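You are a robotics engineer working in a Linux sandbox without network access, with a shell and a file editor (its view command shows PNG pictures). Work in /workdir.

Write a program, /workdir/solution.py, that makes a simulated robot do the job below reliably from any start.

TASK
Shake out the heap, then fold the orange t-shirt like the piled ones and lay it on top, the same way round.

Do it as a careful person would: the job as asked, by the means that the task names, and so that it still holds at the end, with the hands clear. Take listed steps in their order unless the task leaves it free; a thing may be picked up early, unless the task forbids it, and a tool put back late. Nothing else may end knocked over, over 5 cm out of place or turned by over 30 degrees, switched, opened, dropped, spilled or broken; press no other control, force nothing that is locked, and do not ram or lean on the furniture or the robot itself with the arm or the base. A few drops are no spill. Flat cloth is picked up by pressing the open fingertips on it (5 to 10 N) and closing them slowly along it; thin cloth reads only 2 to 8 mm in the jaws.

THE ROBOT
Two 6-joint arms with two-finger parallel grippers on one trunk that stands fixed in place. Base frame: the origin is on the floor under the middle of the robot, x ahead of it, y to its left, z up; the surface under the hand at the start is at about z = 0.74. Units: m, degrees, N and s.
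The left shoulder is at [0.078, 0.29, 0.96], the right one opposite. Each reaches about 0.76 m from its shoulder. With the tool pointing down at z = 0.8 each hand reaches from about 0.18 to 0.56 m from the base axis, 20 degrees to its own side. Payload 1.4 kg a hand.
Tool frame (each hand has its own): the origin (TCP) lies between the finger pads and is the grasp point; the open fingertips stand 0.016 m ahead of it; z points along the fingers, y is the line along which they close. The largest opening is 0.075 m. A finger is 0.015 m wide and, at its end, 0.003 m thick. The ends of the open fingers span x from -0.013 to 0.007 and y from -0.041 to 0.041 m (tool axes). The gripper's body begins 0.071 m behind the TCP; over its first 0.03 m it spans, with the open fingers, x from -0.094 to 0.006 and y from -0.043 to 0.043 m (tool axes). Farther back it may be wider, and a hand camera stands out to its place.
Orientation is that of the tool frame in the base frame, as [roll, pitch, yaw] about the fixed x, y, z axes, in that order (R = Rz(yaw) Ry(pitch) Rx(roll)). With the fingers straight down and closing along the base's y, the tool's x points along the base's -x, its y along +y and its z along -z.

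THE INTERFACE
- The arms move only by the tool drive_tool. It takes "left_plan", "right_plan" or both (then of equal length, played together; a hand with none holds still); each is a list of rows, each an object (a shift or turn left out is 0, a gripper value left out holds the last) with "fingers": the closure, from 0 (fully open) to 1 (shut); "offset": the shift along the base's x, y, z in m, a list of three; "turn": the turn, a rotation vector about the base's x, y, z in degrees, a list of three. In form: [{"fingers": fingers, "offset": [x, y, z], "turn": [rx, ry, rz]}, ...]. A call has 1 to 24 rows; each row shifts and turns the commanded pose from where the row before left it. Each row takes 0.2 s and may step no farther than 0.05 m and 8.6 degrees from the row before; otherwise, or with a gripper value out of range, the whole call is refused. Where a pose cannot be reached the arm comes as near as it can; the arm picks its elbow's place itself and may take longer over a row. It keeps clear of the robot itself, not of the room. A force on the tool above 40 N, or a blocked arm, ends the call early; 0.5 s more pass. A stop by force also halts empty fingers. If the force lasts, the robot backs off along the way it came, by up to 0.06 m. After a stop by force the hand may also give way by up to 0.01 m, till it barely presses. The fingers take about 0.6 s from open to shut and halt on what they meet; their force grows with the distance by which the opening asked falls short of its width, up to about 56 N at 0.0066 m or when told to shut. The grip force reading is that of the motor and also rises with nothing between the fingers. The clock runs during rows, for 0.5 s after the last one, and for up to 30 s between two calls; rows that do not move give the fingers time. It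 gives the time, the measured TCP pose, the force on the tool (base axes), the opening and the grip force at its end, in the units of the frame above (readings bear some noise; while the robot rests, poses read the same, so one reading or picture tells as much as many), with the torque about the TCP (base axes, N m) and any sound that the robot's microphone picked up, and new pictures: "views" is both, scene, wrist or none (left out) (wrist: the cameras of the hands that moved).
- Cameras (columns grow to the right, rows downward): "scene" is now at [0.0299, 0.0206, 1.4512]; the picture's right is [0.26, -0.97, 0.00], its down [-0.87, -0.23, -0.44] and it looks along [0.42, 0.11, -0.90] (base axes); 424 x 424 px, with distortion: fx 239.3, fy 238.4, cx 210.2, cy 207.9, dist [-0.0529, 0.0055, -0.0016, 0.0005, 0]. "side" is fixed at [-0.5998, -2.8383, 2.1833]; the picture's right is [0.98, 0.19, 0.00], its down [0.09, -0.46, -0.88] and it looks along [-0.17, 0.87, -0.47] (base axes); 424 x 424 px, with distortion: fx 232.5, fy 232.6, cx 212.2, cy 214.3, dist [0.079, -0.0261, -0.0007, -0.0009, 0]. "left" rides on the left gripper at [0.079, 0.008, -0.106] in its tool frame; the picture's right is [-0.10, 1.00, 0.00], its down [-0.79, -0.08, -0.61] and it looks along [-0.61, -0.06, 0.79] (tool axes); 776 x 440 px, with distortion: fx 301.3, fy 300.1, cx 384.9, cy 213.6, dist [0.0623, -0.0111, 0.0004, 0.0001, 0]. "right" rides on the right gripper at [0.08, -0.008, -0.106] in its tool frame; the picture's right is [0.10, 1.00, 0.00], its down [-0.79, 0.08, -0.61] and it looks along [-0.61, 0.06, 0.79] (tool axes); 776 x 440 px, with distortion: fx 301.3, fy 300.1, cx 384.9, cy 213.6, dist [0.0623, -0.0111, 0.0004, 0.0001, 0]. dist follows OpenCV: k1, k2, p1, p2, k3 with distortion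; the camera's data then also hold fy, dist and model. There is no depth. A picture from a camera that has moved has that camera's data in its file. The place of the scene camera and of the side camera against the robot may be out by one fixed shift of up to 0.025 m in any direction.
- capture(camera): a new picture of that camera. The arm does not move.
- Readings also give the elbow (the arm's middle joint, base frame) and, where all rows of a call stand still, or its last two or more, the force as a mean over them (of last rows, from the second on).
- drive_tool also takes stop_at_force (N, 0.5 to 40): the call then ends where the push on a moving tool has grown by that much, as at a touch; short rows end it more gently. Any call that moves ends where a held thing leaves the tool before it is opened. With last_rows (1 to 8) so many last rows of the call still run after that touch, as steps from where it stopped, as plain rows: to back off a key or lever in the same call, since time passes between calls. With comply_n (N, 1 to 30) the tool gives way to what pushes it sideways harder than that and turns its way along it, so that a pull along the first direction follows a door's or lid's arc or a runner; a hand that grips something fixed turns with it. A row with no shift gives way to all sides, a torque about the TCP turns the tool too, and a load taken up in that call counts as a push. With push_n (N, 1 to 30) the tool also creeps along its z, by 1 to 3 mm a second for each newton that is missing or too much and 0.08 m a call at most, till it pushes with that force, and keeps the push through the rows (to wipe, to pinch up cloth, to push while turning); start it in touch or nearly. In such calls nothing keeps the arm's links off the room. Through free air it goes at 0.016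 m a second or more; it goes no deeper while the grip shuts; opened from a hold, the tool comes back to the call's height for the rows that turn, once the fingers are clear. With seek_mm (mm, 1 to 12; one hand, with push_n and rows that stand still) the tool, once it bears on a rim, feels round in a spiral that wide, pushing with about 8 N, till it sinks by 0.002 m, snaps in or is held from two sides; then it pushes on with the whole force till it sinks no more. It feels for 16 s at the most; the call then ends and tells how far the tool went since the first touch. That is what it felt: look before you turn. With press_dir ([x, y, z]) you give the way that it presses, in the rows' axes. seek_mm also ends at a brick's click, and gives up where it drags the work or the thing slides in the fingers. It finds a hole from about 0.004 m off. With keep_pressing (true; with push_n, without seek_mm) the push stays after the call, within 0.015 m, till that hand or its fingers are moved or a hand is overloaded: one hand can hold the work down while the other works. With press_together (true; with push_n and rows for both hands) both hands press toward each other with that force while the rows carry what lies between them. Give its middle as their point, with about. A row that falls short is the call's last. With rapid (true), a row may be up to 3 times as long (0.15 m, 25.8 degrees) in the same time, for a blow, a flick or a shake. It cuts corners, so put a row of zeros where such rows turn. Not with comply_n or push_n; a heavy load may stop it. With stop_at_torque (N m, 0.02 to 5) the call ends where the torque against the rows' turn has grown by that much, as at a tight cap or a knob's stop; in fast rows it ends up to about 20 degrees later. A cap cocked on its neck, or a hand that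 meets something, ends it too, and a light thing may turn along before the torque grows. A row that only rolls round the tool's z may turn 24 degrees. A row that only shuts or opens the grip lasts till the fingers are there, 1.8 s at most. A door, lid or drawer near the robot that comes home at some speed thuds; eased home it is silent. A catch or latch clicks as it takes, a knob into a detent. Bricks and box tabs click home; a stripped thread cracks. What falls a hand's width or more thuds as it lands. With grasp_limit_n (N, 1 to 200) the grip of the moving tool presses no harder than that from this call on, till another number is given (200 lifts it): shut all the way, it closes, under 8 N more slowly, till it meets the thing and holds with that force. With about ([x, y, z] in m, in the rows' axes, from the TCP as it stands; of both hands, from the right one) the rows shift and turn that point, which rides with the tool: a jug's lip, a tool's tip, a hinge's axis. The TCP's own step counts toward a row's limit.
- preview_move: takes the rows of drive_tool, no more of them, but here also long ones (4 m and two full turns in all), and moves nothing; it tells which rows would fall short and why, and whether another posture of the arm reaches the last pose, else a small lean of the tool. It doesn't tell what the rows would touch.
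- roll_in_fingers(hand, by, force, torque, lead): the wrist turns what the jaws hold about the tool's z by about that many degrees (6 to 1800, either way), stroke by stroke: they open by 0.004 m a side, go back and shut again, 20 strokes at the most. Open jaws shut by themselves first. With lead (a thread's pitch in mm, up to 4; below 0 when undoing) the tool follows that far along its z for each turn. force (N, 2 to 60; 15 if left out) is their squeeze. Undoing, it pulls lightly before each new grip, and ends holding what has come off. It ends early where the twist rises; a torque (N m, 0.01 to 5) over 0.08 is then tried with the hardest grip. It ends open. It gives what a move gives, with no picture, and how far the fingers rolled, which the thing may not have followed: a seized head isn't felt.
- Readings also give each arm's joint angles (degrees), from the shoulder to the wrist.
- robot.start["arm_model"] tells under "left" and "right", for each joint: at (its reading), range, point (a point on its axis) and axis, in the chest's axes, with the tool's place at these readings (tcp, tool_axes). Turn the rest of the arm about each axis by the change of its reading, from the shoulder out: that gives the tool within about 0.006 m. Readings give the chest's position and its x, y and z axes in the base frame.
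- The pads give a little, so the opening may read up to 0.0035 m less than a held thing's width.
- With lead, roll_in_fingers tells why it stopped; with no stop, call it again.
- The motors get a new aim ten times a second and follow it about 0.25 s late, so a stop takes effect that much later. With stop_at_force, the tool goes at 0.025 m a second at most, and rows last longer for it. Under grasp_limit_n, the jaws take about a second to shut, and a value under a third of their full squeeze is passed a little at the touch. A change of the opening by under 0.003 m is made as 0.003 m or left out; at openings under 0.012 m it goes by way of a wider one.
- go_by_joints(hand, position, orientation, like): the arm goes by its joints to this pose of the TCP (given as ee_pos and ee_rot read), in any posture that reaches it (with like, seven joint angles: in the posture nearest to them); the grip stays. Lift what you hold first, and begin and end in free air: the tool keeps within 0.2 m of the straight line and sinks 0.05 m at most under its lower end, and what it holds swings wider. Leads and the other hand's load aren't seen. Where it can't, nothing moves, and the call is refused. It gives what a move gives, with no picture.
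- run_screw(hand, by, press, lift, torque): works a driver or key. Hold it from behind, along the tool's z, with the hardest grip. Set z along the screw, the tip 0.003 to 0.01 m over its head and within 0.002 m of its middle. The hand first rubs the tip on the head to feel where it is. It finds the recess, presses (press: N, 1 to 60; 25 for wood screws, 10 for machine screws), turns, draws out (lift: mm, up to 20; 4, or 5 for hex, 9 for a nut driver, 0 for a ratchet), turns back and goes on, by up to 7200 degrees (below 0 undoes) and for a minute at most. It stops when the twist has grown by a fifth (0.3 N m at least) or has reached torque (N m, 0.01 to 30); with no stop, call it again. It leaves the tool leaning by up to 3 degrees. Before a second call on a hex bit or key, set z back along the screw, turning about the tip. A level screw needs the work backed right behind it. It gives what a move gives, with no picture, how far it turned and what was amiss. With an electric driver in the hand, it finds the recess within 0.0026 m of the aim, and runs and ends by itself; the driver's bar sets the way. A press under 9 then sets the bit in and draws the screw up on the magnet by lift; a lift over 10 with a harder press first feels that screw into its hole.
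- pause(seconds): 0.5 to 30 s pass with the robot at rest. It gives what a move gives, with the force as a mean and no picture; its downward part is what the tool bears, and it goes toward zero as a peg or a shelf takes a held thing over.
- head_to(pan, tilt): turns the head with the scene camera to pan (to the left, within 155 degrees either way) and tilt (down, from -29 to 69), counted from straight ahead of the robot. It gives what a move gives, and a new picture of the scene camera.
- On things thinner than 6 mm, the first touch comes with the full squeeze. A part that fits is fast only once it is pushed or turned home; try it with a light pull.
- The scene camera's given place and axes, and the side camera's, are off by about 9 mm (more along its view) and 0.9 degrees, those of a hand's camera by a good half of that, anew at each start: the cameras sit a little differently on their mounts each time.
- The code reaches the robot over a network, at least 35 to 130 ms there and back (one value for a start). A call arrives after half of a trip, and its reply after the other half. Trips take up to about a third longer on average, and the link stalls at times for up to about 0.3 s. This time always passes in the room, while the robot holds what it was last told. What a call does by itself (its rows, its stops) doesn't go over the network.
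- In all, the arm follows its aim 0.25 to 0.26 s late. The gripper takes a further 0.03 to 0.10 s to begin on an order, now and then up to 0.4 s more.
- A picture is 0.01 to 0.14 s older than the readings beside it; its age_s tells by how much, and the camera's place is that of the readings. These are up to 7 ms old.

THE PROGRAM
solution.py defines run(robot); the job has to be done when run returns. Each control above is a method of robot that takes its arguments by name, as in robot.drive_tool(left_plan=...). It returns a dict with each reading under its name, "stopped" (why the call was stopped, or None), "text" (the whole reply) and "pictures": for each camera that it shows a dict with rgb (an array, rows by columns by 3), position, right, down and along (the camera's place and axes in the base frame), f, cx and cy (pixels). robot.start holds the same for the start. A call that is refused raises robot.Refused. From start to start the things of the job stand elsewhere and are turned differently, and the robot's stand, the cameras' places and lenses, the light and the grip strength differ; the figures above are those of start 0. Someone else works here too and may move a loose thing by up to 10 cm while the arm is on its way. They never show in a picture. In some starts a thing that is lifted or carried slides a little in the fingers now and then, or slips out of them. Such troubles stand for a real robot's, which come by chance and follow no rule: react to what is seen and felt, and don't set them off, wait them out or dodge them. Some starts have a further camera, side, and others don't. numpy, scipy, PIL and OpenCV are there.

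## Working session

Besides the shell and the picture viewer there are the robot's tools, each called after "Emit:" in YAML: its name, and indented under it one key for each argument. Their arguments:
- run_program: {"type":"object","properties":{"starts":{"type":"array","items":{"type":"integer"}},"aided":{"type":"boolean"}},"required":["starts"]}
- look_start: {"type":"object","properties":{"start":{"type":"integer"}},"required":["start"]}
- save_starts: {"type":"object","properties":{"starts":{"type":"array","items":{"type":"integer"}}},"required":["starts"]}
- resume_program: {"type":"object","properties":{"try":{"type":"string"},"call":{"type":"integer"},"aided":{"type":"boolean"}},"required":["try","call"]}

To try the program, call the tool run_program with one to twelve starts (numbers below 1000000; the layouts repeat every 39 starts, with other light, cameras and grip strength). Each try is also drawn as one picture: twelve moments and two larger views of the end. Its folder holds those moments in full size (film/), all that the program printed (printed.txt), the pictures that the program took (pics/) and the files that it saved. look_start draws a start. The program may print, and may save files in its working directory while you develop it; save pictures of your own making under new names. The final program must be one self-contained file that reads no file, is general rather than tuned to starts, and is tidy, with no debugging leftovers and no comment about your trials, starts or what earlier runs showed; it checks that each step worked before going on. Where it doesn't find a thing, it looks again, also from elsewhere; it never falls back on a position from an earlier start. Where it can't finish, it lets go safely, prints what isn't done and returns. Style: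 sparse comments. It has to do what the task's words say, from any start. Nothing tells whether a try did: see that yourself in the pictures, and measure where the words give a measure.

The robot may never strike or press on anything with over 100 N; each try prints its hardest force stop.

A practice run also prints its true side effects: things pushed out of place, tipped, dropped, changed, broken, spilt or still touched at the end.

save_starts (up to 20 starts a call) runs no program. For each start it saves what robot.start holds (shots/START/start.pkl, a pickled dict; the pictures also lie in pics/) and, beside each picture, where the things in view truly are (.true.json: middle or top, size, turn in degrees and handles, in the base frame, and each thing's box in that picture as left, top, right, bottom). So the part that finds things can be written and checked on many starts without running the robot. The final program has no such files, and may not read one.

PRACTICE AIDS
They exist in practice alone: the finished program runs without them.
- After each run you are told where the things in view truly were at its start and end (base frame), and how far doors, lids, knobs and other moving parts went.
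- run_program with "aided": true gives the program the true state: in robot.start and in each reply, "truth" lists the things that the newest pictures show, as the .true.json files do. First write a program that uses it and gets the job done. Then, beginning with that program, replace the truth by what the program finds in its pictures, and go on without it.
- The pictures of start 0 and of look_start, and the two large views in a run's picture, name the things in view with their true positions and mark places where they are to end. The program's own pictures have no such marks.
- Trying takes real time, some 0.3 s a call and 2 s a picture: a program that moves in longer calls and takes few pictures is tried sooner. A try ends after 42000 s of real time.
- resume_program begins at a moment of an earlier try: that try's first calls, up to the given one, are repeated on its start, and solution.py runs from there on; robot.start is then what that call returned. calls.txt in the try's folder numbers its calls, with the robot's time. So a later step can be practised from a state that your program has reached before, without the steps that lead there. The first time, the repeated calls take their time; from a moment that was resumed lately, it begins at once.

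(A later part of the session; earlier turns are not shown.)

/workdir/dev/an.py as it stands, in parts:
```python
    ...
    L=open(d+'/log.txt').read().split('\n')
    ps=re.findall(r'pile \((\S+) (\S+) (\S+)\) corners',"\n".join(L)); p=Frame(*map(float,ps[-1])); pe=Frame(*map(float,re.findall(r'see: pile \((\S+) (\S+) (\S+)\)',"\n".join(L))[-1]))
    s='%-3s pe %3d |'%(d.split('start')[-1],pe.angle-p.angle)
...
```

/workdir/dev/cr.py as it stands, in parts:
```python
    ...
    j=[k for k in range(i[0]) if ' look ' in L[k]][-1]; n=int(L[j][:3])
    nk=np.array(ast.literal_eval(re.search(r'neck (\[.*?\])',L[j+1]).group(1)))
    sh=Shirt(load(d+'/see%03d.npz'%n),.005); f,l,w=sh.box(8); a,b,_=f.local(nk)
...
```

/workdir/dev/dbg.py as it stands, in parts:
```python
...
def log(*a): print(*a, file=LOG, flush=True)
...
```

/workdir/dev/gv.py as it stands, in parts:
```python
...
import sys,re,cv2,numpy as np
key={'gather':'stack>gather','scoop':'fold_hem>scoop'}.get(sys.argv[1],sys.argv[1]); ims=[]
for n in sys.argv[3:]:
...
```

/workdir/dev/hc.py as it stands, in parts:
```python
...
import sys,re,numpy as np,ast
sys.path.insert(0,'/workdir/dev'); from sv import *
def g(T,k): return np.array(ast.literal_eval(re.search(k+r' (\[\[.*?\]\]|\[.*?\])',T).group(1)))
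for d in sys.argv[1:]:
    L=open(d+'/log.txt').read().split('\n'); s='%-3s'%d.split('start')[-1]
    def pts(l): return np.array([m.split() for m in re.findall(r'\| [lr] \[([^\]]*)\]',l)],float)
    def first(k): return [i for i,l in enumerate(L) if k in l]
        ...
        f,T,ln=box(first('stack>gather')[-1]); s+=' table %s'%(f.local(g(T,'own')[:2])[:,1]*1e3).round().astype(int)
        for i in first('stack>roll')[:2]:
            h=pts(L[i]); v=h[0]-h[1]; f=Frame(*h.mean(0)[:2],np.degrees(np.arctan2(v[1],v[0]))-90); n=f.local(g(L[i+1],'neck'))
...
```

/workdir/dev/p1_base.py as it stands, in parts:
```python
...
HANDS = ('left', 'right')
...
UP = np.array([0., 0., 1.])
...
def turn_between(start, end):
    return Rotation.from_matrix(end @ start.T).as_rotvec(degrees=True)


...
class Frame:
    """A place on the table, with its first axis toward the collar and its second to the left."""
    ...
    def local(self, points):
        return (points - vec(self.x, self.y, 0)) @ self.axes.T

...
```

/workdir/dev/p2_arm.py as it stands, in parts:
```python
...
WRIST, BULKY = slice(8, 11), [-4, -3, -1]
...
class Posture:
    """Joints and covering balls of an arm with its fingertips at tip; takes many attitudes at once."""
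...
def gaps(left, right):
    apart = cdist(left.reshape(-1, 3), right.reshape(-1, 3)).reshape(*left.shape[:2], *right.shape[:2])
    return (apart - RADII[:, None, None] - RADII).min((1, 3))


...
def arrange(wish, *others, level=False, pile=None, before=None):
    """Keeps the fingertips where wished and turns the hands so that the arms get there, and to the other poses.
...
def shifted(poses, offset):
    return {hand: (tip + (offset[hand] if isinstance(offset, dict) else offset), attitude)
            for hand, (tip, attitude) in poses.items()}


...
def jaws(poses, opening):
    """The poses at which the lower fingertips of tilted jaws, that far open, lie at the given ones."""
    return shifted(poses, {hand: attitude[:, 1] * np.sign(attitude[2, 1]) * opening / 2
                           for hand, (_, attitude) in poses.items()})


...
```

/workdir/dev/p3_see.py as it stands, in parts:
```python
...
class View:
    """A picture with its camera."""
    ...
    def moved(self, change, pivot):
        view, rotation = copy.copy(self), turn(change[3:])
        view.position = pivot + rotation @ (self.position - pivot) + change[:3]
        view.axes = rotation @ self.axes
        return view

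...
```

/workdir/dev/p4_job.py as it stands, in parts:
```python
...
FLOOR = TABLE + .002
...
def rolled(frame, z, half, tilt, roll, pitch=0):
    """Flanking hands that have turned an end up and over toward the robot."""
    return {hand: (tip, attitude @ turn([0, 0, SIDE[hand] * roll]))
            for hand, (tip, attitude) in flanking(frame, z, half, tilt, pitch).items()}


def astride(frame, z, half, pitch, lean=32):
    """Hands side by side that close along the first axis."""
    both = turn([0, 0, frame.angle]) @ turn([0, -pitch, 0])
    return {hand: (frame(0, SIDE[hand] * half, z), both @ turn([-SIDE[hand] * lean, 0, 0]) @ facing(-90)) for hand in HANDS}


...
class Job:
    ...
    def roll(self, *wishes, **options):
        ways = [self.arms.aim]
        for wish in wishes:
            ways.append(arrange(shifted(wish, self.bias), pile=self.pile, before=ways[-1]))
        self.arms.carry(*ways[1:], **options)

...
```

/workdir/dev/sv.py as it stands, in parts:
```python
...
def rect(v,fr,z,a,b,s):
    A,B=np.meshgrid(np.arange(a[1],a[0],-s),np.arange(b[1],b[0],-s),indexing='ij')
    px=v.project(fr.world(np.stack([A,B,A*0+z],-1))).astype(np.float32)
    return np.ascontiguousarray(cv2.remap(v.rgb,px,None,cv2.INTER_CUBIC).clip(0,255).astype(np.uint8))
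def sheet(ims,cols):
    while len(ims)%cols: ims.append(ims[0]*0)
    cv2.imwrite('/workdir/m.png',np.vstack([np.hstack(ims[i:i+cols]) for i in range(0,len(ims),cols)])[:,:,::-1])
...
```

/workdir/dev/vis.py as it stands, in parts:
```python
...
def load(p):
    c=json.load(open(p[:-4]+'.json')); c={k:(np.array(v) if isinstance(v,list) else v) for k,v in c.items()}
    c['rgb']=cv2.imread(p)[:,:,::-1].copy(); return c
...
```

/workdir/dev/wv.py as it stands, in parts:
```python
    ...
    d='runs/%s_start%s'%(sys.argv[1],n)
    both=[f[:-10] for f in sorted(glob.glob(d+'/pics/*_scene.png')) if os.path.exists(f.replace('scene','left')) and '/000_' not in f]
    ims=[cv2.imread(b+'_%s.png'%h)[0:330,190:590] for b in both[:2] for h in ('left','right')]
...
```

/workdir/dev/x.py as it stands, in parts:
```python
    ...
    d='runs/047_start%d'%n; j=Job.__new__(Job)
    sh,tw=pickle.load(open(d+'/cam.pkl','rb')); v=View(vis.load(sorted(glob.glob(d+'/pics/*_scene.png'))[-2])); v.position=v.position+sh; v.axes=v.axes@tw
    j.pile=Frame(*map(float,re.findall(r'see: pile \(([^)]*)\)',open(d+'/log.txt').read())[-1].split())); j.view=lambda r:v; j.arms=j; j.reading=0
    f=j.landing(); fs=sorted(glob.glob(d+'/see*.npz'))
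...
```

```bash
cd /workdir; python3 - <<'E'
import sys,re,numpy as np,ast,glob
sys.path.insert(0,'/workdir/dev'); from sv import *
for d in sorted(glob.glob('runs/04[89]_start*')):
    L=open(d+'/log.txt').read().split('\n')
    i=[i for i,l in enumerate(L) if 'landing' in l]
    if not i: continue
    i=i[0]; T=L[i-1]; ps=re.findall(r'pile \((\S+) (\S+) (\S+)\) corners',"\n".join(L[:i])); p=Frame(*map(float,ps[-1])); pe=Frame(*map(float,re.findall(r'see: pile \((\S+) (\S+) (\S+)\)',"\n".join(L))[-1]))
    c=p.local(np.array(ast.literal_eval(T.split('corners ')[-1])))[:,:2]*1e3; m=p.local(np.array(ast.literal_eval(re.search(r'T c (\[.*?\])',T).group(1))))*1e3; nk=p.local(np.array(ast.literal_eval(re.search(r'neck (\[.*?\])',T).group(1))))*1e3
    h=p.local(np.array([x.split() for x in re.findall(r'\| [lr] \[([^\]]*)\]',L[i-2])],float).mean(0))*1e3
    print(d[6:].replace('_start',':').ljust(6),'est',(p.local(pe(0,0))[:2]*1e3).round(),'hands',h[:2].round(),'mean',m[:2].round(),'corners',c.mean(0).round(),'neck',nk.round(),L[i].strip()[8:])
E
cat > dev/l1.py <<'E'
# l1.py dirs : the first landing as the head sees it
import sys,glob,re,pickle,os
sys.path.insert(0,'/workdir/dev'); from sv import *
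import vis
ims=[]
for d in sys.argv[1:]:
  if not os.path.exists(d+'/cam.pkl'): continue
  both=[f for f in sorted(glob.glob(d+'/pics/*_scene.png'))]
  L=open(d+'/log.txt').read(); k=L.count('landing'); n=len(re.findall('stack>roll',L[L.index('landing'):]))
  fs=both[:-1]; 
  # pictures after the first landing: one for each later call that showed the scene
  later=len(re.findall(r'stack>roll[^\n]*\n +T c',L[L.index('landing'):]))
  f=fs[-1-later]
  sh,tw=pickle.load(open(d+'/cam.pkl','rb')); v=View(vis.load(f)); v.position=v.position+sh; v.axes=v.axes@tw
  fr=Frame(*map(float,re.findall(r'see: pile \(([^)]*)\)',L)[-1].split()))
  s=.3/200; im=rect(v,fr,.825,(-.15,.15),(-.15,.15),s)[:200,:200].copy()
  cv2.rectangle(im,(int((.15-.0815)/s),int((.15-.089)/s)),(int((.15+.0815)/s),int((.15+.089)/s)),(0,255,255),1)
  cv2.putText(im,d.split('start')[-1],(2,12),0,.45,(255,255,0),1); ims.append(im)
sheet(ims,6)
E
python3 dev/l1.py runs/049_start*
```

```text
48:10  est [-9. -1.] hands [-50.  -2.] mean [-16.  10.] corners [-4.  5.] neck [ 66.  30. 806.] [-24.  17.] 9.1
48:2   est [-0. -3.] hands [-50.  -4.] mean [11. -4.] corners [25. -9.] neck [ 95. -19. 793.] [7. 0.] 3.0
48:39  est [ 1. -2.] hands [-46.  -7.] mean [ 1. -2.] corners [11. -7.] neck [ 71. -11. 807.] [-4. -5.] -6.8
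48:4   est [-1. -2.] hands [-48. -17.] mean [ -2. -11.] corners [ 7. -7.] neck [ 85.  -8. 806.] [-6. -3.] 0.6
48:40  est [  4. -12.] hands [-41. -10.] mean [ -3. -19.] corners [ 14. -21.] neck [ 83. -32. 806.] [ -2. -21.] -10.2
48:47  est [-5. -4.] hands [-38.  -8.] mean [ 1. -8.] corners [11. -7.] neck [ 79. -18. 806.] [ -3. -10.] -8.8
48:50  est [ 4. -3.] hands [-44.   3.] mean [4. 7.] corners [12.  6.] neck [ 63.   1. 807.] [ 3. -7.] -10.7
48:53  est [-0. -5.] hands [-50.  -1.] mean [4. 0.] corners [25. -6.] neck [101.  -1. 793.] [11. -4.] -7.3
48:6   est [-1. -1.] hands [-48.  -6.] mean [-6. -7.] corners [ 0. -6.] neck [ 84.  -6. 806.] [-8.  7.] -4.3
48:7   est [-5.  0.] hands [-48.   1.] mean [-5. 15.] corners [11. 12.] neck [ 78.  45. 812.] [-4. 10.] 6.3
48:9   est [-3. -1.] hands [-54.   6.] mean [-5. 24.] corners [-1. 20.] neck [ 76.  59. 809.] [-7. 24.] 4.1
49:13  est [-8.  5.] hands [-50.   2.] mean [-5.  6.] corners [10.  6.] neck [ 87.   5. 805.] [ -5. -33.] -2.9
49:2   est [ 3. -4.] hands [-57.  -6.] mean [11. -3.] corners [23. -9.] neck [ 97. -37. 785.] [ 5. -7.] -15.5
49:39  est [ 2. -3.] hands [-52.  -6.] mean [-1.  7.] corners [9. 1.] neck [ 77.  -4. 806.] [-6.  4.] -8.7
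49:4   est [-5. -1.] hands [-52.  -7.] mean [ 1. 12.] corners [11. 12.] neck [ 95.  17. 795.] [-1. 22.] 1.0
49:40  est [  4. -12.] hands [-46.  -3.] mean [ 6. -4.] corners [24. -3.] neck [106.  14. 808.] [13. -1.] 2.1
49:47  est [-5. -4.] hands [-55.  -9.] mean [-8. -3.] corners [10. -9.] neck [ 86. -37. 808.] [1. 8.] -8.8
49:49  est [-3. -1.] hands [-51.  -2.] mean [4. 2.] corners [15. -2.] neck [ 98.   8. 792.] [5. 5.] 4.2
49:50  est [ 4. -3.] hands [-47.  -0.] mean [6. 0.] corners [11. -0.] neck [ 38.  -8. 806.] [  9. -12.] -4.3
49:6   est [-1. -2.] hands [-46.  -5.] mean [4. 8.] corners [16.  5.] neck [ 94.  10. 797.] [-0. 15.] -0.6
49:7   est [-5.  0.] hands [-53.   7.] mean [ 2. 11.] corners [17.  7.] neck [ 95.  22. 809.] [10.  9.] 0.3
49:9   est [-3. -1.] hands [-53.   3.] mean [ 3. 17.] corners [20. 16.] neck [ 96.  28. 795.] [ 4. 17.] 4.8
```

View /workdir/m.png

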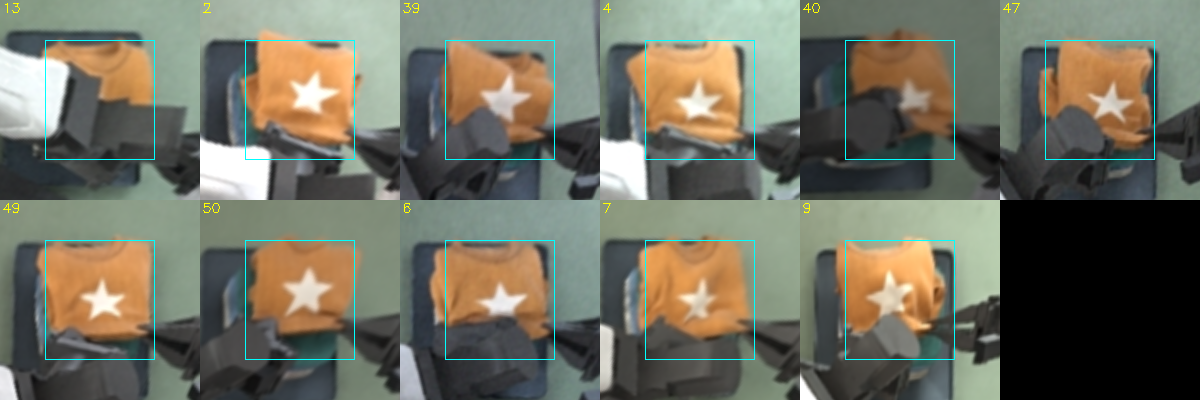

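```bash
cd /workdir; grep -vE " T c" runs/049_start51/log.txt | grep -A16 -m1 "stack>straddle" | sed 's/t=[0-9/]*//; s/  */ /g; s/set_down>set_down/sd/; s/cpu.*//' | cut -c1-200;  grep -B2 -m1 "stack>straddle" runs/049_start51/log.txt | cut -c1-200; for n in 2 39 7 9 49 50 40; do echo == $n; grep -E "fold_hem>scoop" runs/049_start$n/log.txt | sed 's/t=[0-9/]*//; s/  */ /g; s/fold_hem>scoop//' | tail -n +2; done
```

```text
076 stack>straddle>sd>travel | l [0.428 0.233 0.862] e[1 2 1] F[-8 0 -1] g0.0320 | r [0.516 0.115 0.859] e[-3 -1 1] F[-8 -6 0] g0.0319
077 stack>straddle>sd | l [0.447 0.213 0.802] e[4 2 2] F[0 0 2] g0.0520 | r [0.505 0.134 0.807] e[ 1 -2 9] F[-1 -1 0] g0.0518
 !! ["right hand out of reach, approached as far as the arm can: row 2 (row 2: the arm can't take that pose from this posture; short by 0.006 m and 1.0 degrees)"]
078 stack>straddle>sd>press | l [0.448 0.21 0.784] e[ 8 -5 45] F[1 0 1] g0.0520 | r [0.505 0.135 0.791] e[11 12 69] F[-1 -1 2] g0.0518
 !! ["right hand out of reach, approached as far as the arm can: row 5 (row 5: the arm can't take that pose from this posture; short by 0.005 m and 0.0 degrees)"]
079 stack>straddle>sd>press | l [0.448 0.21 0.781] e[-1 7 11] F[-1 1 2] g0.0520 | r [0.504 0.135 0.787] e[-6 -8 27] F[-2 -3 2] g0.0518
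 !! ["right hand out of reach, approached as far as the arm can: row 1 (row 1: the arm can't take that pose from this posture; short by 0.003 m and 1.0 degrees)"]
080 stack>straddle>sd>press | l [0.445 0.207 0.775] e[-3 4 8] F[-3 0 0] g0.0520 | r [0.504 0.135 0.785] e[-4 -6 30] F[ 0 -1 1] g0.0518
 !! ["right hand out of reach, approached as far as the arm can: row 2 (row 2: the arm can't take that pose from this posture; short by 0.004 m and 0.0 degrees)"]
081 stack>straddle>sd>press | l [0.446 0.207 0.775] e[-1 1 13] F[-2 0 1] g0.0520 | r [0.501 0.133 0.777] e[-7 -8 23] F[-3 -2 2] g0.0518
 !! ["right hand out of reach, approached as far as the arm can: row 1 (row 1: the arm can't take that pose from this posture; short by 0.004 m and 0.0 degrees)"]
 stand left off [ 0. 0. -24.] rot(tool) [0. 0. 0.] slope -19.9 agree 0.98 at [0.446 0.207] 
 stand right off [ -1. 6. -30.] rot(tool) [ 3.8 2.4 -4.6] slope 11.8 agree 1.00 at [0.5 0.139] 
082 stack>straddle>sd | l [0.441 0.206 0.796] e[ -5 1 -15] F[ 1 1 -2] g0.0520 | r [0.498 0.13 0.78 ] e[-20 -15 -33] F[ 1 -1 -1] g0.0518
 !! ["right hand out of reach, approached as far as the arm can: row 1 (row 1: the arm can't take that pose from this posture; short by 0.022 m and 0.0 degrees)"]
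083 stack>straddle>sd>press | l [0.443 0.206 0.797] e[-1 -4 35] F[1 0 0] g0.0520 | r [0.498 0.13 0.78 ] e[-11 -3 33] F[ 1 0 -1] g0.0518
 !! ["right hand out of reach, approached as far as the arm can: row 1 (row 1: the arm can't take that pose from this posture; short by 0.004 m and 0.0 degrees)"]
    see: pile (0.367 -0.173 -9.4) area 0.0283 box (0.367 0.154 7.3) 0.199 x 0.146
       wish {'left': [0.443, 0.211], 'right': [0.504, 0.135]}
076 stack>straddle>set_down>set_down>travel t=206/2113 | l [0.428 0.233 0.862] e[1 2 1] F[-8  0 -1] g0.0320 | r [0.516 0.115 0.859] e[-3 -1  1] F[-8 -6  0] g0.0319
== 2
060  | l [0.604 0.126 0.774] e[ 9 32 20] F[ 6 2 -1] g0.0498 | r [0.61 0.063 0.765] e[ 13 -14 14] F[ 0 -1 1] g0.0502
061  | l [0.604 0.128 0.773] e[ 1 -2 -5] F[ 3 0 -1] g0.0498
062  | l [0.604 0.108 0.773] e[ 9 13 17] F[-4 4 4] g0.0498 | r [0.604 0.072 0.765] e[ 7 -5 14] F[-2 -2 4] g0.0502
063  | l [0.6 0.103 0.755] e[ 6 -2 16] F[-5 -1 3] g0.0049 | r [0.6 0.069 0.746] e[ 4 3 12] F[1 0 2] g0.0034
== 39
059  | l [0.59 0.11 0.769] e[ 8 16 16] F[0 0 0] g0.0498 | r [0.599 0.05 0.767] e[ 12 -11 16] F[ 2 1 -1] g0.0496
060  | l [0.591 0.112 0.769] e[ 1 -2 -4] F[-1 0 0] g0.0497
061  | l [0.589 0.102 0.768] e[ 7 8 13] F[-5 2 4] g0.0498 | r [0.596 0.056 0.766] e[ 9 -5 15] F[-11 -7 7] g0.0496
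062  | l [0.584 0.103 0.75 ] e[ 4 -1 13] F[-6 -1 3] g0.0043 | r [0.59 0.054 0.747] e[ 2 3 13] F[-9 -3 3] g0.0048
== 7
071  | l [0.576 0.113 0.76 ] e[ 6 11 12] F[ 2 -1 -1] g0.0498 | r [0.593 0.079 0.767] e[ 17 -15 19] F[2 0 0] g0.0502
072  | r [0.593 0.076 0.767] e[-1 1 -4] F[-4 -1 0] g0.0502
073  | l [0.575 0.109 0.759] e[ 5 7 12] F[-3 3 3] g0.0496 | r [0.586 0.087 0.766] e[10 -7 17] F[-6 -5 4] g0.0502
074  | l [0.571 0.111 0.742] e[ 3 -2 12] F[0 0 3] g0.0044 | r [0.579 0.087 0.747] e[ 4 4 14] F[0 0 2] g0.0049
== 9
065  | l [0.62 0.092 0.767] e[13 18 11] F[1 1 0] g0.0499 | r [0.628 0.032 0.78 ] e[ 21 -17 22] F[2 0 1] g0.0495
066  | r [0.629 0.03 0.781] e[ 0 1 -4] F[13 4 -4] g0.0495
067  | l [0.615 0.081 0.766] e[ 8 7 11] F[-9 2 3] g0.0499 | r [0.622 0.039 0.779] e[ 15 -10 19] F[-3 -4 5] g0.0495
068  | l [0.609 0.081 0.752] e[ 3 -4 13] F[-2 1 2] g0.0055 | r [0.612 0.044 0.763] e[ 7 5 21] F[2 0 3] g0.0055
== 49
074  | l [0.579 0.144 0.763] e[ 1 36 13] F[ 0 -1 0] g0.0495 | r [0.597 0.063 0.768] e[ 15 -28 18] F[3 1 0] g0.0499
075  | l [0.579 0.146 0.763] e[ 0 -2 -4] F[ 4 -2 -1] g0.0495
076  | l [0.583 0.117 0.763] e[ 5 9 11] F[ 3 0 -1] g0.0495 | r [0.595 0.08 0.768] e[ 12 -10 18] F[6 2 0] g0.0499
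077  | r [0.595 0.078 0.768] e[-1 1 -5] F[ 0 0 -1] g0.0499
078  | l [0.583 0.113 0.762] e[ 5 6 11] F[-1 2 2] g0.0495 | r [0.593 0.082 0.767] e[10 -9 16] F[-9 -7 4] g0.0499
079  | l [0.58 0.115 0.746] e[ 4 -2 12] F[-2 -2 3] g0.0062 | r [0.586 0.084 0.75 ] e[ 3 4 16] F[0 2 2] g0.0055
== 50
067  | l [0.583 0.091 0.766] e[ 6 7 15] F[-3 3 5] g0.0504 | r [0.59 0.049 0.765] e[10 -9 15] F[-4 -6 5] g0.0496
068  | l [0.579 0.092 0.747] e[ 3 -2 13] F[-7 0 4] g0.0051 | r [0.584 0.05 0.745] e[ 3 2 12] F[-7 -2 4] g0.0034
== 40
058  | l [0.598 0.102 0.772] e[11 19 19] F[2 4 4] g0.0500 | r [0.599 0.059 0.759] e[ 7 -7 12] F[ 0 -3 2] g0.0503
059  | l [0.592 0.095 0.753] e[ 6 1 17] F[-4 0 4] g0.0056 | r [0.593 0.056 0.739] e[3 0 9] F[-1 0 1] g0.0037
```

```bash
cd /workdir; cat > dev/t2.py <<'E'
exec(''.join(open(f'/workdir/dev/{n}.py').read() for n in('p1_base','p2_arm','p3_see','p4_job')))
np.set_printoptions(precision=2,suppress=True,linewidth=200)
pile=Frame(.367,-.173,-9.4)
for y in (.05,.1,.16):
  for x in (.45,.48):
   for pitch in (-15,-20):
    wish=astride(Frame(x,y,5),FLOOR,.046,pitch)
    f=arrange(jaws(wish,.056),jaws(shifted(wish,UP*.04),.056),pile=pile if y>.14 else None)
    print(y,x,pitch,*['%s d%s slope %.0f j%s'%(h[0],(wish[h][1].T@turn_between(wish[h][1],f[h][1])).round(),np.degrees(np.arcsin(f[h][1][2,1])),Posture(h,*f[h]).joints.round()) for h in HANDS])
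E
python3 dev/t2.py
```

```text
0.05 0.45 -15 l d[ 0. -5.  0.] slope -15 j[-18.  47.  94.  36. -39.  61.] r d[9. 0. 0.] slope -23 j[ 22.  69.  61.  64.  37. 103.]
0.05 0.45 -20 l d[-0. -5.  0.] slope -20 j[-17.  51.  87.  44. -41.  62.] r d[ 9. -0. -0.] slope -28 j[ 21.  75.  51.  74.  39. 102.]
0.05 0.48 -15 l d[0. 0. 0.] slope -15 j[-18.  53.  79.  47. -35.  62.] r d[ 5.  2. -8.] slope -15 j[20. 75. 51. 66. 38. 96.]
0.05 0.48 -20 l d[0. 0. 0.] slope -20 j[-18.  58.  70.  56. -37.  63.] r d[-4.  2. -8.] slope -13 j[ 20.  67.  66.  53.  37. 103.]
0.1 0.45 -15 l d[0. 0. 0.] slope -15 j[-13.  46.  94.  43. -35.  68.] r d[ 5.  2. -8.] slope -15 j[ 27.  70.  60.  56.  39. 105.]
0.1 0.45 -20 l d[0. 0. 0.] slope -20 j[-12.  50.  86.  52. -36.  69.] r d[ 5.  2. -8.] slope -20 j[ 27.  76.  49.  67.  40. 104.]
0.1 0.48 -15 l d[0. 0. 0.] slope -15 j[-12.  52.  83.  49. -35.  70.] r d[ -8.  -3. -17.] slope 0 j[ 28.  63.  69.  40.  30. 104.]
0.1 0.48 -20 l d[0. 0. 0.] slope -20 j[-12.  57.  74.  59. -36.  70.] r d[ -7.   1. -16.] slope -5 j[ 26.  68.  62.  47.  35. 105.]
0.16 0.45 -15 l d[0. 0. 0.] slope -15 j[ -5.  46.  94.  49. -34.  79.] r d[  2.   1. -16.] slope -8 j[ 33.  75.  49.  54.  37. 107.]
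0.16 0.45 -20 l d[0. 0. 0.] slope -20 j[ -4.  50.  87.  57. -35.  79.] r d[-12.  -4. -26.] slope 3 j[ 35.  65.  65.  39.  28. 106.]
0.16 0.48 -15 l d[0. 0. 0.] slope -15 j[ -4.  51.  83.  54. -34.  79.] r d[-11.  -2. -26.] slope 8 j[ 33.  68.  62.  36.  29. 104.]
0.16 0.48 -20 l d[0. 0. 0.] slope -20 j[ -4.  57.  74.  63. -35.  80.] r d[-11.   0. -24.] slope 2 j[ 32.  72.  53.  44.  33. 106.]
```

```bash
cd /workdir; sed -i 's/,pile=pile if y>.14 else None)/,level=True,pile=pile if y>.14 else None)/' dev/t2.py; python3 dev/t2.py
```

```text
0.05 0.45 -15 l d[0. 0. 0.] slope -15 j[-20.  48.  91.  40. -35.  60.] r d[ 5.  2. -8.] slope -15 j[21. 67. 68. 56. 38. 98.]
0.05 0.45 -20 l d[0. 0. 0.] slope -20 j[-19.  52.  83.  49. -37.  62.] r d[ 5.  2. -8.] slope -20 j[21. 71. 59. 66. 39. 97.]
0.05 0.48 -15 l d[0. 0. 0.] slope -15 j[-18.  53.  79.  47. -35.  62.] r d[ 5.  2. -8.] slope -15 j[20. 75. 51. 66. 38. 96.]
0.05 0.48 -20 l d[0. 0. 0.] slope -20 j[-18.  58.  70.  56. -37.  63.] r d[-0.  5.  0.] slope -20 j[ 20.  69.  62.  57.  41. 108.]
0.1 0.45 -15 l d[0. 0. 0.] slope -15 j[-13.  46.  94.  43. -35.  68.] r d[ 5.  2. -8.] slope -15 j[ 27.  70.  60.  56.  39. 105.]
0.1 0.45 -20 l d[0. 0. 0.] slope -20 j[-12.  50.  86.  52. -36.  69.] r d[ 6.  7. -8.] slope -20 j[ 26.  75.  53.  62.  45. 104.]
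0.1 0.48 -15 l d[0. 0. 0.] slope -15 j[-12.  52.  83.  49. -35.  70.] r d[ 6.  7. -8.] slope -15 j[ 24.  79.  44.  63.  44. 102.]
0.1 0.48 -20 l d[-0. -5.  0.] slope -20 j[-10.  56.  77.  56. -41.  71.] r d[0. 0. 0.] slope -20 j[ 26.  75.  48.  63.  37. 115.]
0.16 0.45 -15 l d[0. 0. 0.] slope -15 j[ -5.  46.  94.  49. -34.  79.] r d[ 5.  2. -8.] slope -15 j[ 33.  78.  44.  59.  40. 112.]
0.16 0.45 -20 l d[0. 0. 0.] slope -20 j[ -4.  50.  87.  57. -35.  79.] r d[ 6. 12. -7.] slope -20 j[ 31.  81.  44.  57.  50. 113.]
0.16 0.48 -15 l d[ 0. -5.  0.] slope -15 j[ -2.  52.  85.  53. -39.  81.] r d[0. 0. 0.] slope -15 j[ 32.  77.  42.  57.  35. 123.]
0.16 0.48 -20 l d[0. 0. 0.] slope -20 j[ -4.  57.  74.  63. -35.  80.] r d[-0.  5.  0.] slope -20 j[ 31.  81.  38.  60.  41. 123.]
```

```bash
cd /workdir; cat > dev/t2.py <<'E'
exec(''.join(open(f'/workdir/dev/{n}.py').read() for n in('p1_base','p2_arm','p3_see','p4_job')))
np.set_printoptions(precision=2,suppress=True,linewidth=200)
for y in (.05,.08,.12,.16):
  pile=Frame(.367,y-.33,-9.4)
  for x in (.39,.42,.45,.48):
   for pitch in (-15,):
    wish=astride(Frame(x,y,5),FLOOR,.046,pitch)
    f=arrange(jaws(wish,.056),jaws(shifted(wish,UP*.04),.056),level=True,pile=pile)
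    print(y,x,pitch,*['%s d%s j%s'%(h[0],(wish[h][1].T@turn_between(wish[h][1],f[h][1])).round(),Posture(h,*f[h]).joints.round()) for h in HANDS],'gap %.3f'%gaps(*(Posture(h,*f[h]).balls[None] for h in HANDS))[0,0])
E
python3 dev/t2.py
```

```text
0.05 0.39 -15 l d[0. 0. 0.] j[-23.  38. 110.  29. -35.  57.] r d[ 5.  2. -8.] j[ 24.  55.  92.  41.  39. 102.] gap 0.039
0.05 0.42 -15 l d[0. 0. 0.] j[-21.  42. 101.  34. -35.  59.] r d[ 5.  2. -8.] j[ 23.  60.  81.  48.  39. 100.] gap 0.039
0.05 0.45 -15 l d[0. 0. 0.] j[-20.  48.  91.  40. -35.  60.] r d[ 5.  2. -8.] j[21. 67. 68. 56. 38. 98.] gap 0.039
0.05 0.48 -15 l d[0. 0. 0.] j[-18.  53.  79.  47. -35.  62.] r d[ 5.  2. -8.] j[20. 75. 51. 66. 38. 96.] gap 0.039
0.08 0.39 -15 l d[ 0. -5.  0.] j[-16.  36. 114.  28. -39.  63.] r d[ 11.  -0. -16.] j[28. 64. 74. 55. 38. 94.] gap 0.043
0.08 0.42 -15 l d[0. 0. 0.] j[-17.  41. 103.  36. -35.  64.] r d[ 5.  2. -8.] j[ 26.  62.  77.  47.  39. 104.] gap 0.039
0.08 0.45 -15 l d[0. 0. 0.] j[-16.  47.  93.  42. -35.  65.] r d[ 5.  2. -8.] j[ 25.  68.  63.  56.  39. 102.] gap 0.039
0.08 0.48 -15 l d[0. 0. 0.] j[-15.  52.  82.  48. -35.  67.] r d[ 6.  7. -8.] j[ 22.  77.  48.  63.  43. 100.] gap 0.051
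0.12 0.39 -15 l d[ 0. -5.  0.] j[-10.  36. 115.  33. -39.  71.] r d[ 11.  -0. -16.] j[33. 67. 66. 56. 39. 99.] gap 0.043
0.12 0.42 -15 l d[ 0. -5.  0.] j[ -9.  41. 106.  38. -39.  72.] r d[ 11.  -0. -16.] j[31. 75. 50. 66. 38. 97.] gap 0.043
0.12 0.45 -15 l d[0. 0. 0.] j[-10.  46.  94.  45. -35.  72.] r d[ 5.  2. -8.] j[ 29.  72.  56.  56.  39. 107.] gap 0.039
0.12 0.48 -15 l d[  0. -10.   0.] j[ -6.  51.  87.  46. -44.  75.] r d[ 0. -5.  0.] j[ 30.  73.  48.  60.  31. 118.] gap 0.041
0.16 0.39 -15 l d[ 0. -5.  0.] j[ -3.  36. 114.  38. -39.  80.] r d[ 11.  -0. -16.] j[ 37.  72.  56.  58.  39. 104.] gap 0.043
0.16 0.42 -15 l d[ 0. -5.  0.] j[ -3.  41. 105.  43. -39.  80.] r d[ 5. -3. -8.] j[ 36.  70.  57.  54.  35. 115.] gap 0.037
0.16 0.45 -15 l d[0. 0. 0.] j[ -5.  46.  94.  49. -34.  79.] r d[ 5.  2. -8.] j[ 33.  78.  44.  59.  40. 112.] gap 0.039
0.16 0.48 -15 l d[ 0. -5.  0.] j[ -2.  52.  85.  53. -39.  81.] r d[0. 0. 0.] j[ 32.  77.  42.  57.  35. 123.] gap 0.043
```

```bash
cd /workdir; cat > dev/t3.py <<'E'
exec(''.join(open(f'/workdir/dev/{n}.py').read() for n in('p1_base','p2_arm','p3_see','p4_job')))
np.set_printoptions(precision=2,suppress=True,linewidth=200)
def show(t,wish,f): print(t,*['%s d%s j%s'%(h[0],(wish[h][1].T@turn_between(wish[h][1],f[h][1])).round(),Posture(h,*f[h]).joints.round()) for h in HANDS],'gap %.3f'%gaps(*(Posture(h,*f[h]).balls[None] for h in HANDS))[0,0],'low',Posture('right',*f['right']).balls[BULKY].round(3).tolist())
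pile=Frame(.368,-.177,-10); rim=max(pile(x - pile.x, .115)[1] for x in (.36, .46)); print(rim)
for m in (.2,.17,.155):
    S=Frame(.418,rim+m,5)
    wish=rolled(S.moved(-.13+.054),FLOOR+.04,.026,50,112,15); show('laid %.3f'%m,wish,arrange(wish,pile=pile))
    wish=astride(S.moved(.068),FLOOR,.046,-15); show('gath %.3f'%m,wish,arrange(jaws(wish,.056),jaws(shifted(wish,UP*.04),.056),level=True,pile=pile))
    wish=astride(S.moved(.04),FLOOR,.046,-15); show('gat2 %.3f'%m,wish,arrange(jaws(wish,.056),jaws(shifted(wish,UP*.04),.056),level=True,pile=pile))
E
python3 dev/t3.py; python3 - <<'E'
import json
for n in range(20):
    T=json.load(open(f'/workdir/shots/{n}/pics/000_scene.true.json'))['things']; p=[t for t in T if 'teal' in t['name']]
    import numpy as np
    if p:
        p=p[0]; a=np.radians(p['yaw']+90); c=np.array(p['centre'][:2]); u=np.array([np.cos(a),np.sin(a)]); v=np.array([-u[1],u[0]])
        print(n,c,round(p['yaw']+90),'rim %.3f'%max((c+u*(x-c[0])+v*.115)[1] for x in (.36,.46)),'left reach %.3f'%np.linalg.norm(c+u*.075+v*.05-(.06,.3)),end=' | ' if n%2==0 else '\n')
E
```

```text
-0.062357922982260616
laid 0.200 l d[ 9. -5.  0.] j[ -7.  17. 144.   6. -49. 107.] r d[0. 0. 0.] j[ 50.  35. 122. -24.  25. -63.] gap 0.066 low [[0.305, 0.028, 0.889], [0.304, 0.047, 0.88], [0.38, -0.033, 0.811]]
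gath 0.200 l d[ 0. -5.  0.] j[ -5.  52.  83.  52. -39.  78.] r d[0. 0. 0.] j[ 31.  76.  44.  57.  35. 121.] gap 0.043 low [[0.494, -0.008, 0.833], [0.489, -0.003, 0.814], [0.5, 0.102, 0.89]]
gat2 0.200 l d[0. 0. 0.] j[ -7.  47.  92.  48. -34.  76.] r d[ 6.  7. -8.] j[ 30.  76.  50.  55.  44. 110.] gap 0.051 low [[0.483, -0.018, 0.814], [0.476, -0.011, 0.796], [0.477, 0.081, 0.889]]
laid 0.170 l d[ 9. -5.  0.] j[-13.  17. 145.  -2. -47.  97.] r d[-9. 10.  1.] j[ 50.  32. 116.  -1.  20. -67.] gap 0.041 low [[0.31, 0.025, 0.905], [0.308, 0.041, 0.892], [0.381, -0.054, 0.84]]
gath 0.170 l d[  0. -10.   0.] j[ -7.  52.  85.  47. -44.  74.] r d[ 0. -5.  0.] j[ 29.  74.  46.  62.  31. 117.] gap 0.041 low [[0.496, -0.03, 0.842], [0.49, -0.027, 0.822], [0.499, 0.084, 0.889]]
gat2 0.170 l d[0. 0. 0.] j[-11.  47.  91.  46. -35.  71.] r d[ 5.  2. -8.] j[ 28.  73.  53.  59.  39. 106.] gap 0.039 low [[0.484, -0.041, 0.824], [0.477, -0.036, 0.805], [0.474, 0.063, 0.89]]
laid 0.155 l d[ 9. -5.  0.] j[-17.  18. 145.  -6. -46.  93.] r d[-9. 10.  1.] j[ 48.  30. 119.  -2.  21. -69.] gap 0.041 low [[0.31, 0.01, 0.905], [0.308, 0.026, 0.892], [0.381, -0.069, 0.84]]
gath 0.155 l d[ 0. -5.  0.] j[-10.  52.  83.  48. -39.  71.] r d[0. 0. 0.] j[ 26.  70.  56.  54.  35. 115.] gap 0.043 low [[0.494, -0.053, 0.833], [0.489, -0.048, 0.814], [0.5, 0.057, 0.89]]
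gat2 0.155 l d[0. 0. 0.] j[-13.  48.  91.  45. -35.  68.] r d[ 5.  2. -8.] j[ 26.  72.  56.  58.  39. 104.] gap 0.039 low [[0.484, -0.056, 0.824], [0.477, -0.051, 0.805], [0.474, 0.048, 0.89]]
0 [ 0.426 -0.403] -6 rim -0.282 left reach 0.797 | 1 [ 0.431 -0.394] 27 rim -0.278 left reach 0.742
2 [ 0.42  -0.262] 20 rim -0.140 left reach 0.641 | 3 [ 0.327 -0.293] -3 rim -0.180 left reach 0.646
4 [ 0.42  -0.256] 13 rim -0.135 left reach 0.647 | 5 [ 0.394 -0.364] -22 rim -0.245 left reach 0.772
6 [ 0.344 -0.264] 0 rim -0.149 left reach 0.627 | 7 [ 0.385 -0.342] 16 rim -0.211 left reach 0.690
8 [ 0.404 -0.201] -6 rim -0.082 left reach 0.625 | 9 [ 0.389 -0.307] -14 rim -0.188 left reach 0.710
10 [ 0.368 -0.249] 1 rim -0.132 left reach 0.627 | 11 [ 0.493 -0.383] 9 rim -0.275 left reach 0.797
12 [ 0.368 -0.177] -10 rim -0.062 left reach 0.589 | 13 [ 0.324 -0.296] 27 rim -0.132 left reach 0.602
14 [ 0.372 -0.405] 26 rim -0.263 left reach 0.722 | 15 [ 0.382 -0.28 ] -21 rim -0.165 left reach 0.694
16 [ 0.361 -0.213] -15 rim -0.102 left reach 0.619 | 17 [ 0.324 -0.377] 18 rim -0.226 left reach 0.685
18 [ 0.401 -0.278] 9 rim -0.155 left reach 0.658 | 19 [ 0.409 -0.33 ] -12 rim -0.207 left reach 0.737
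```

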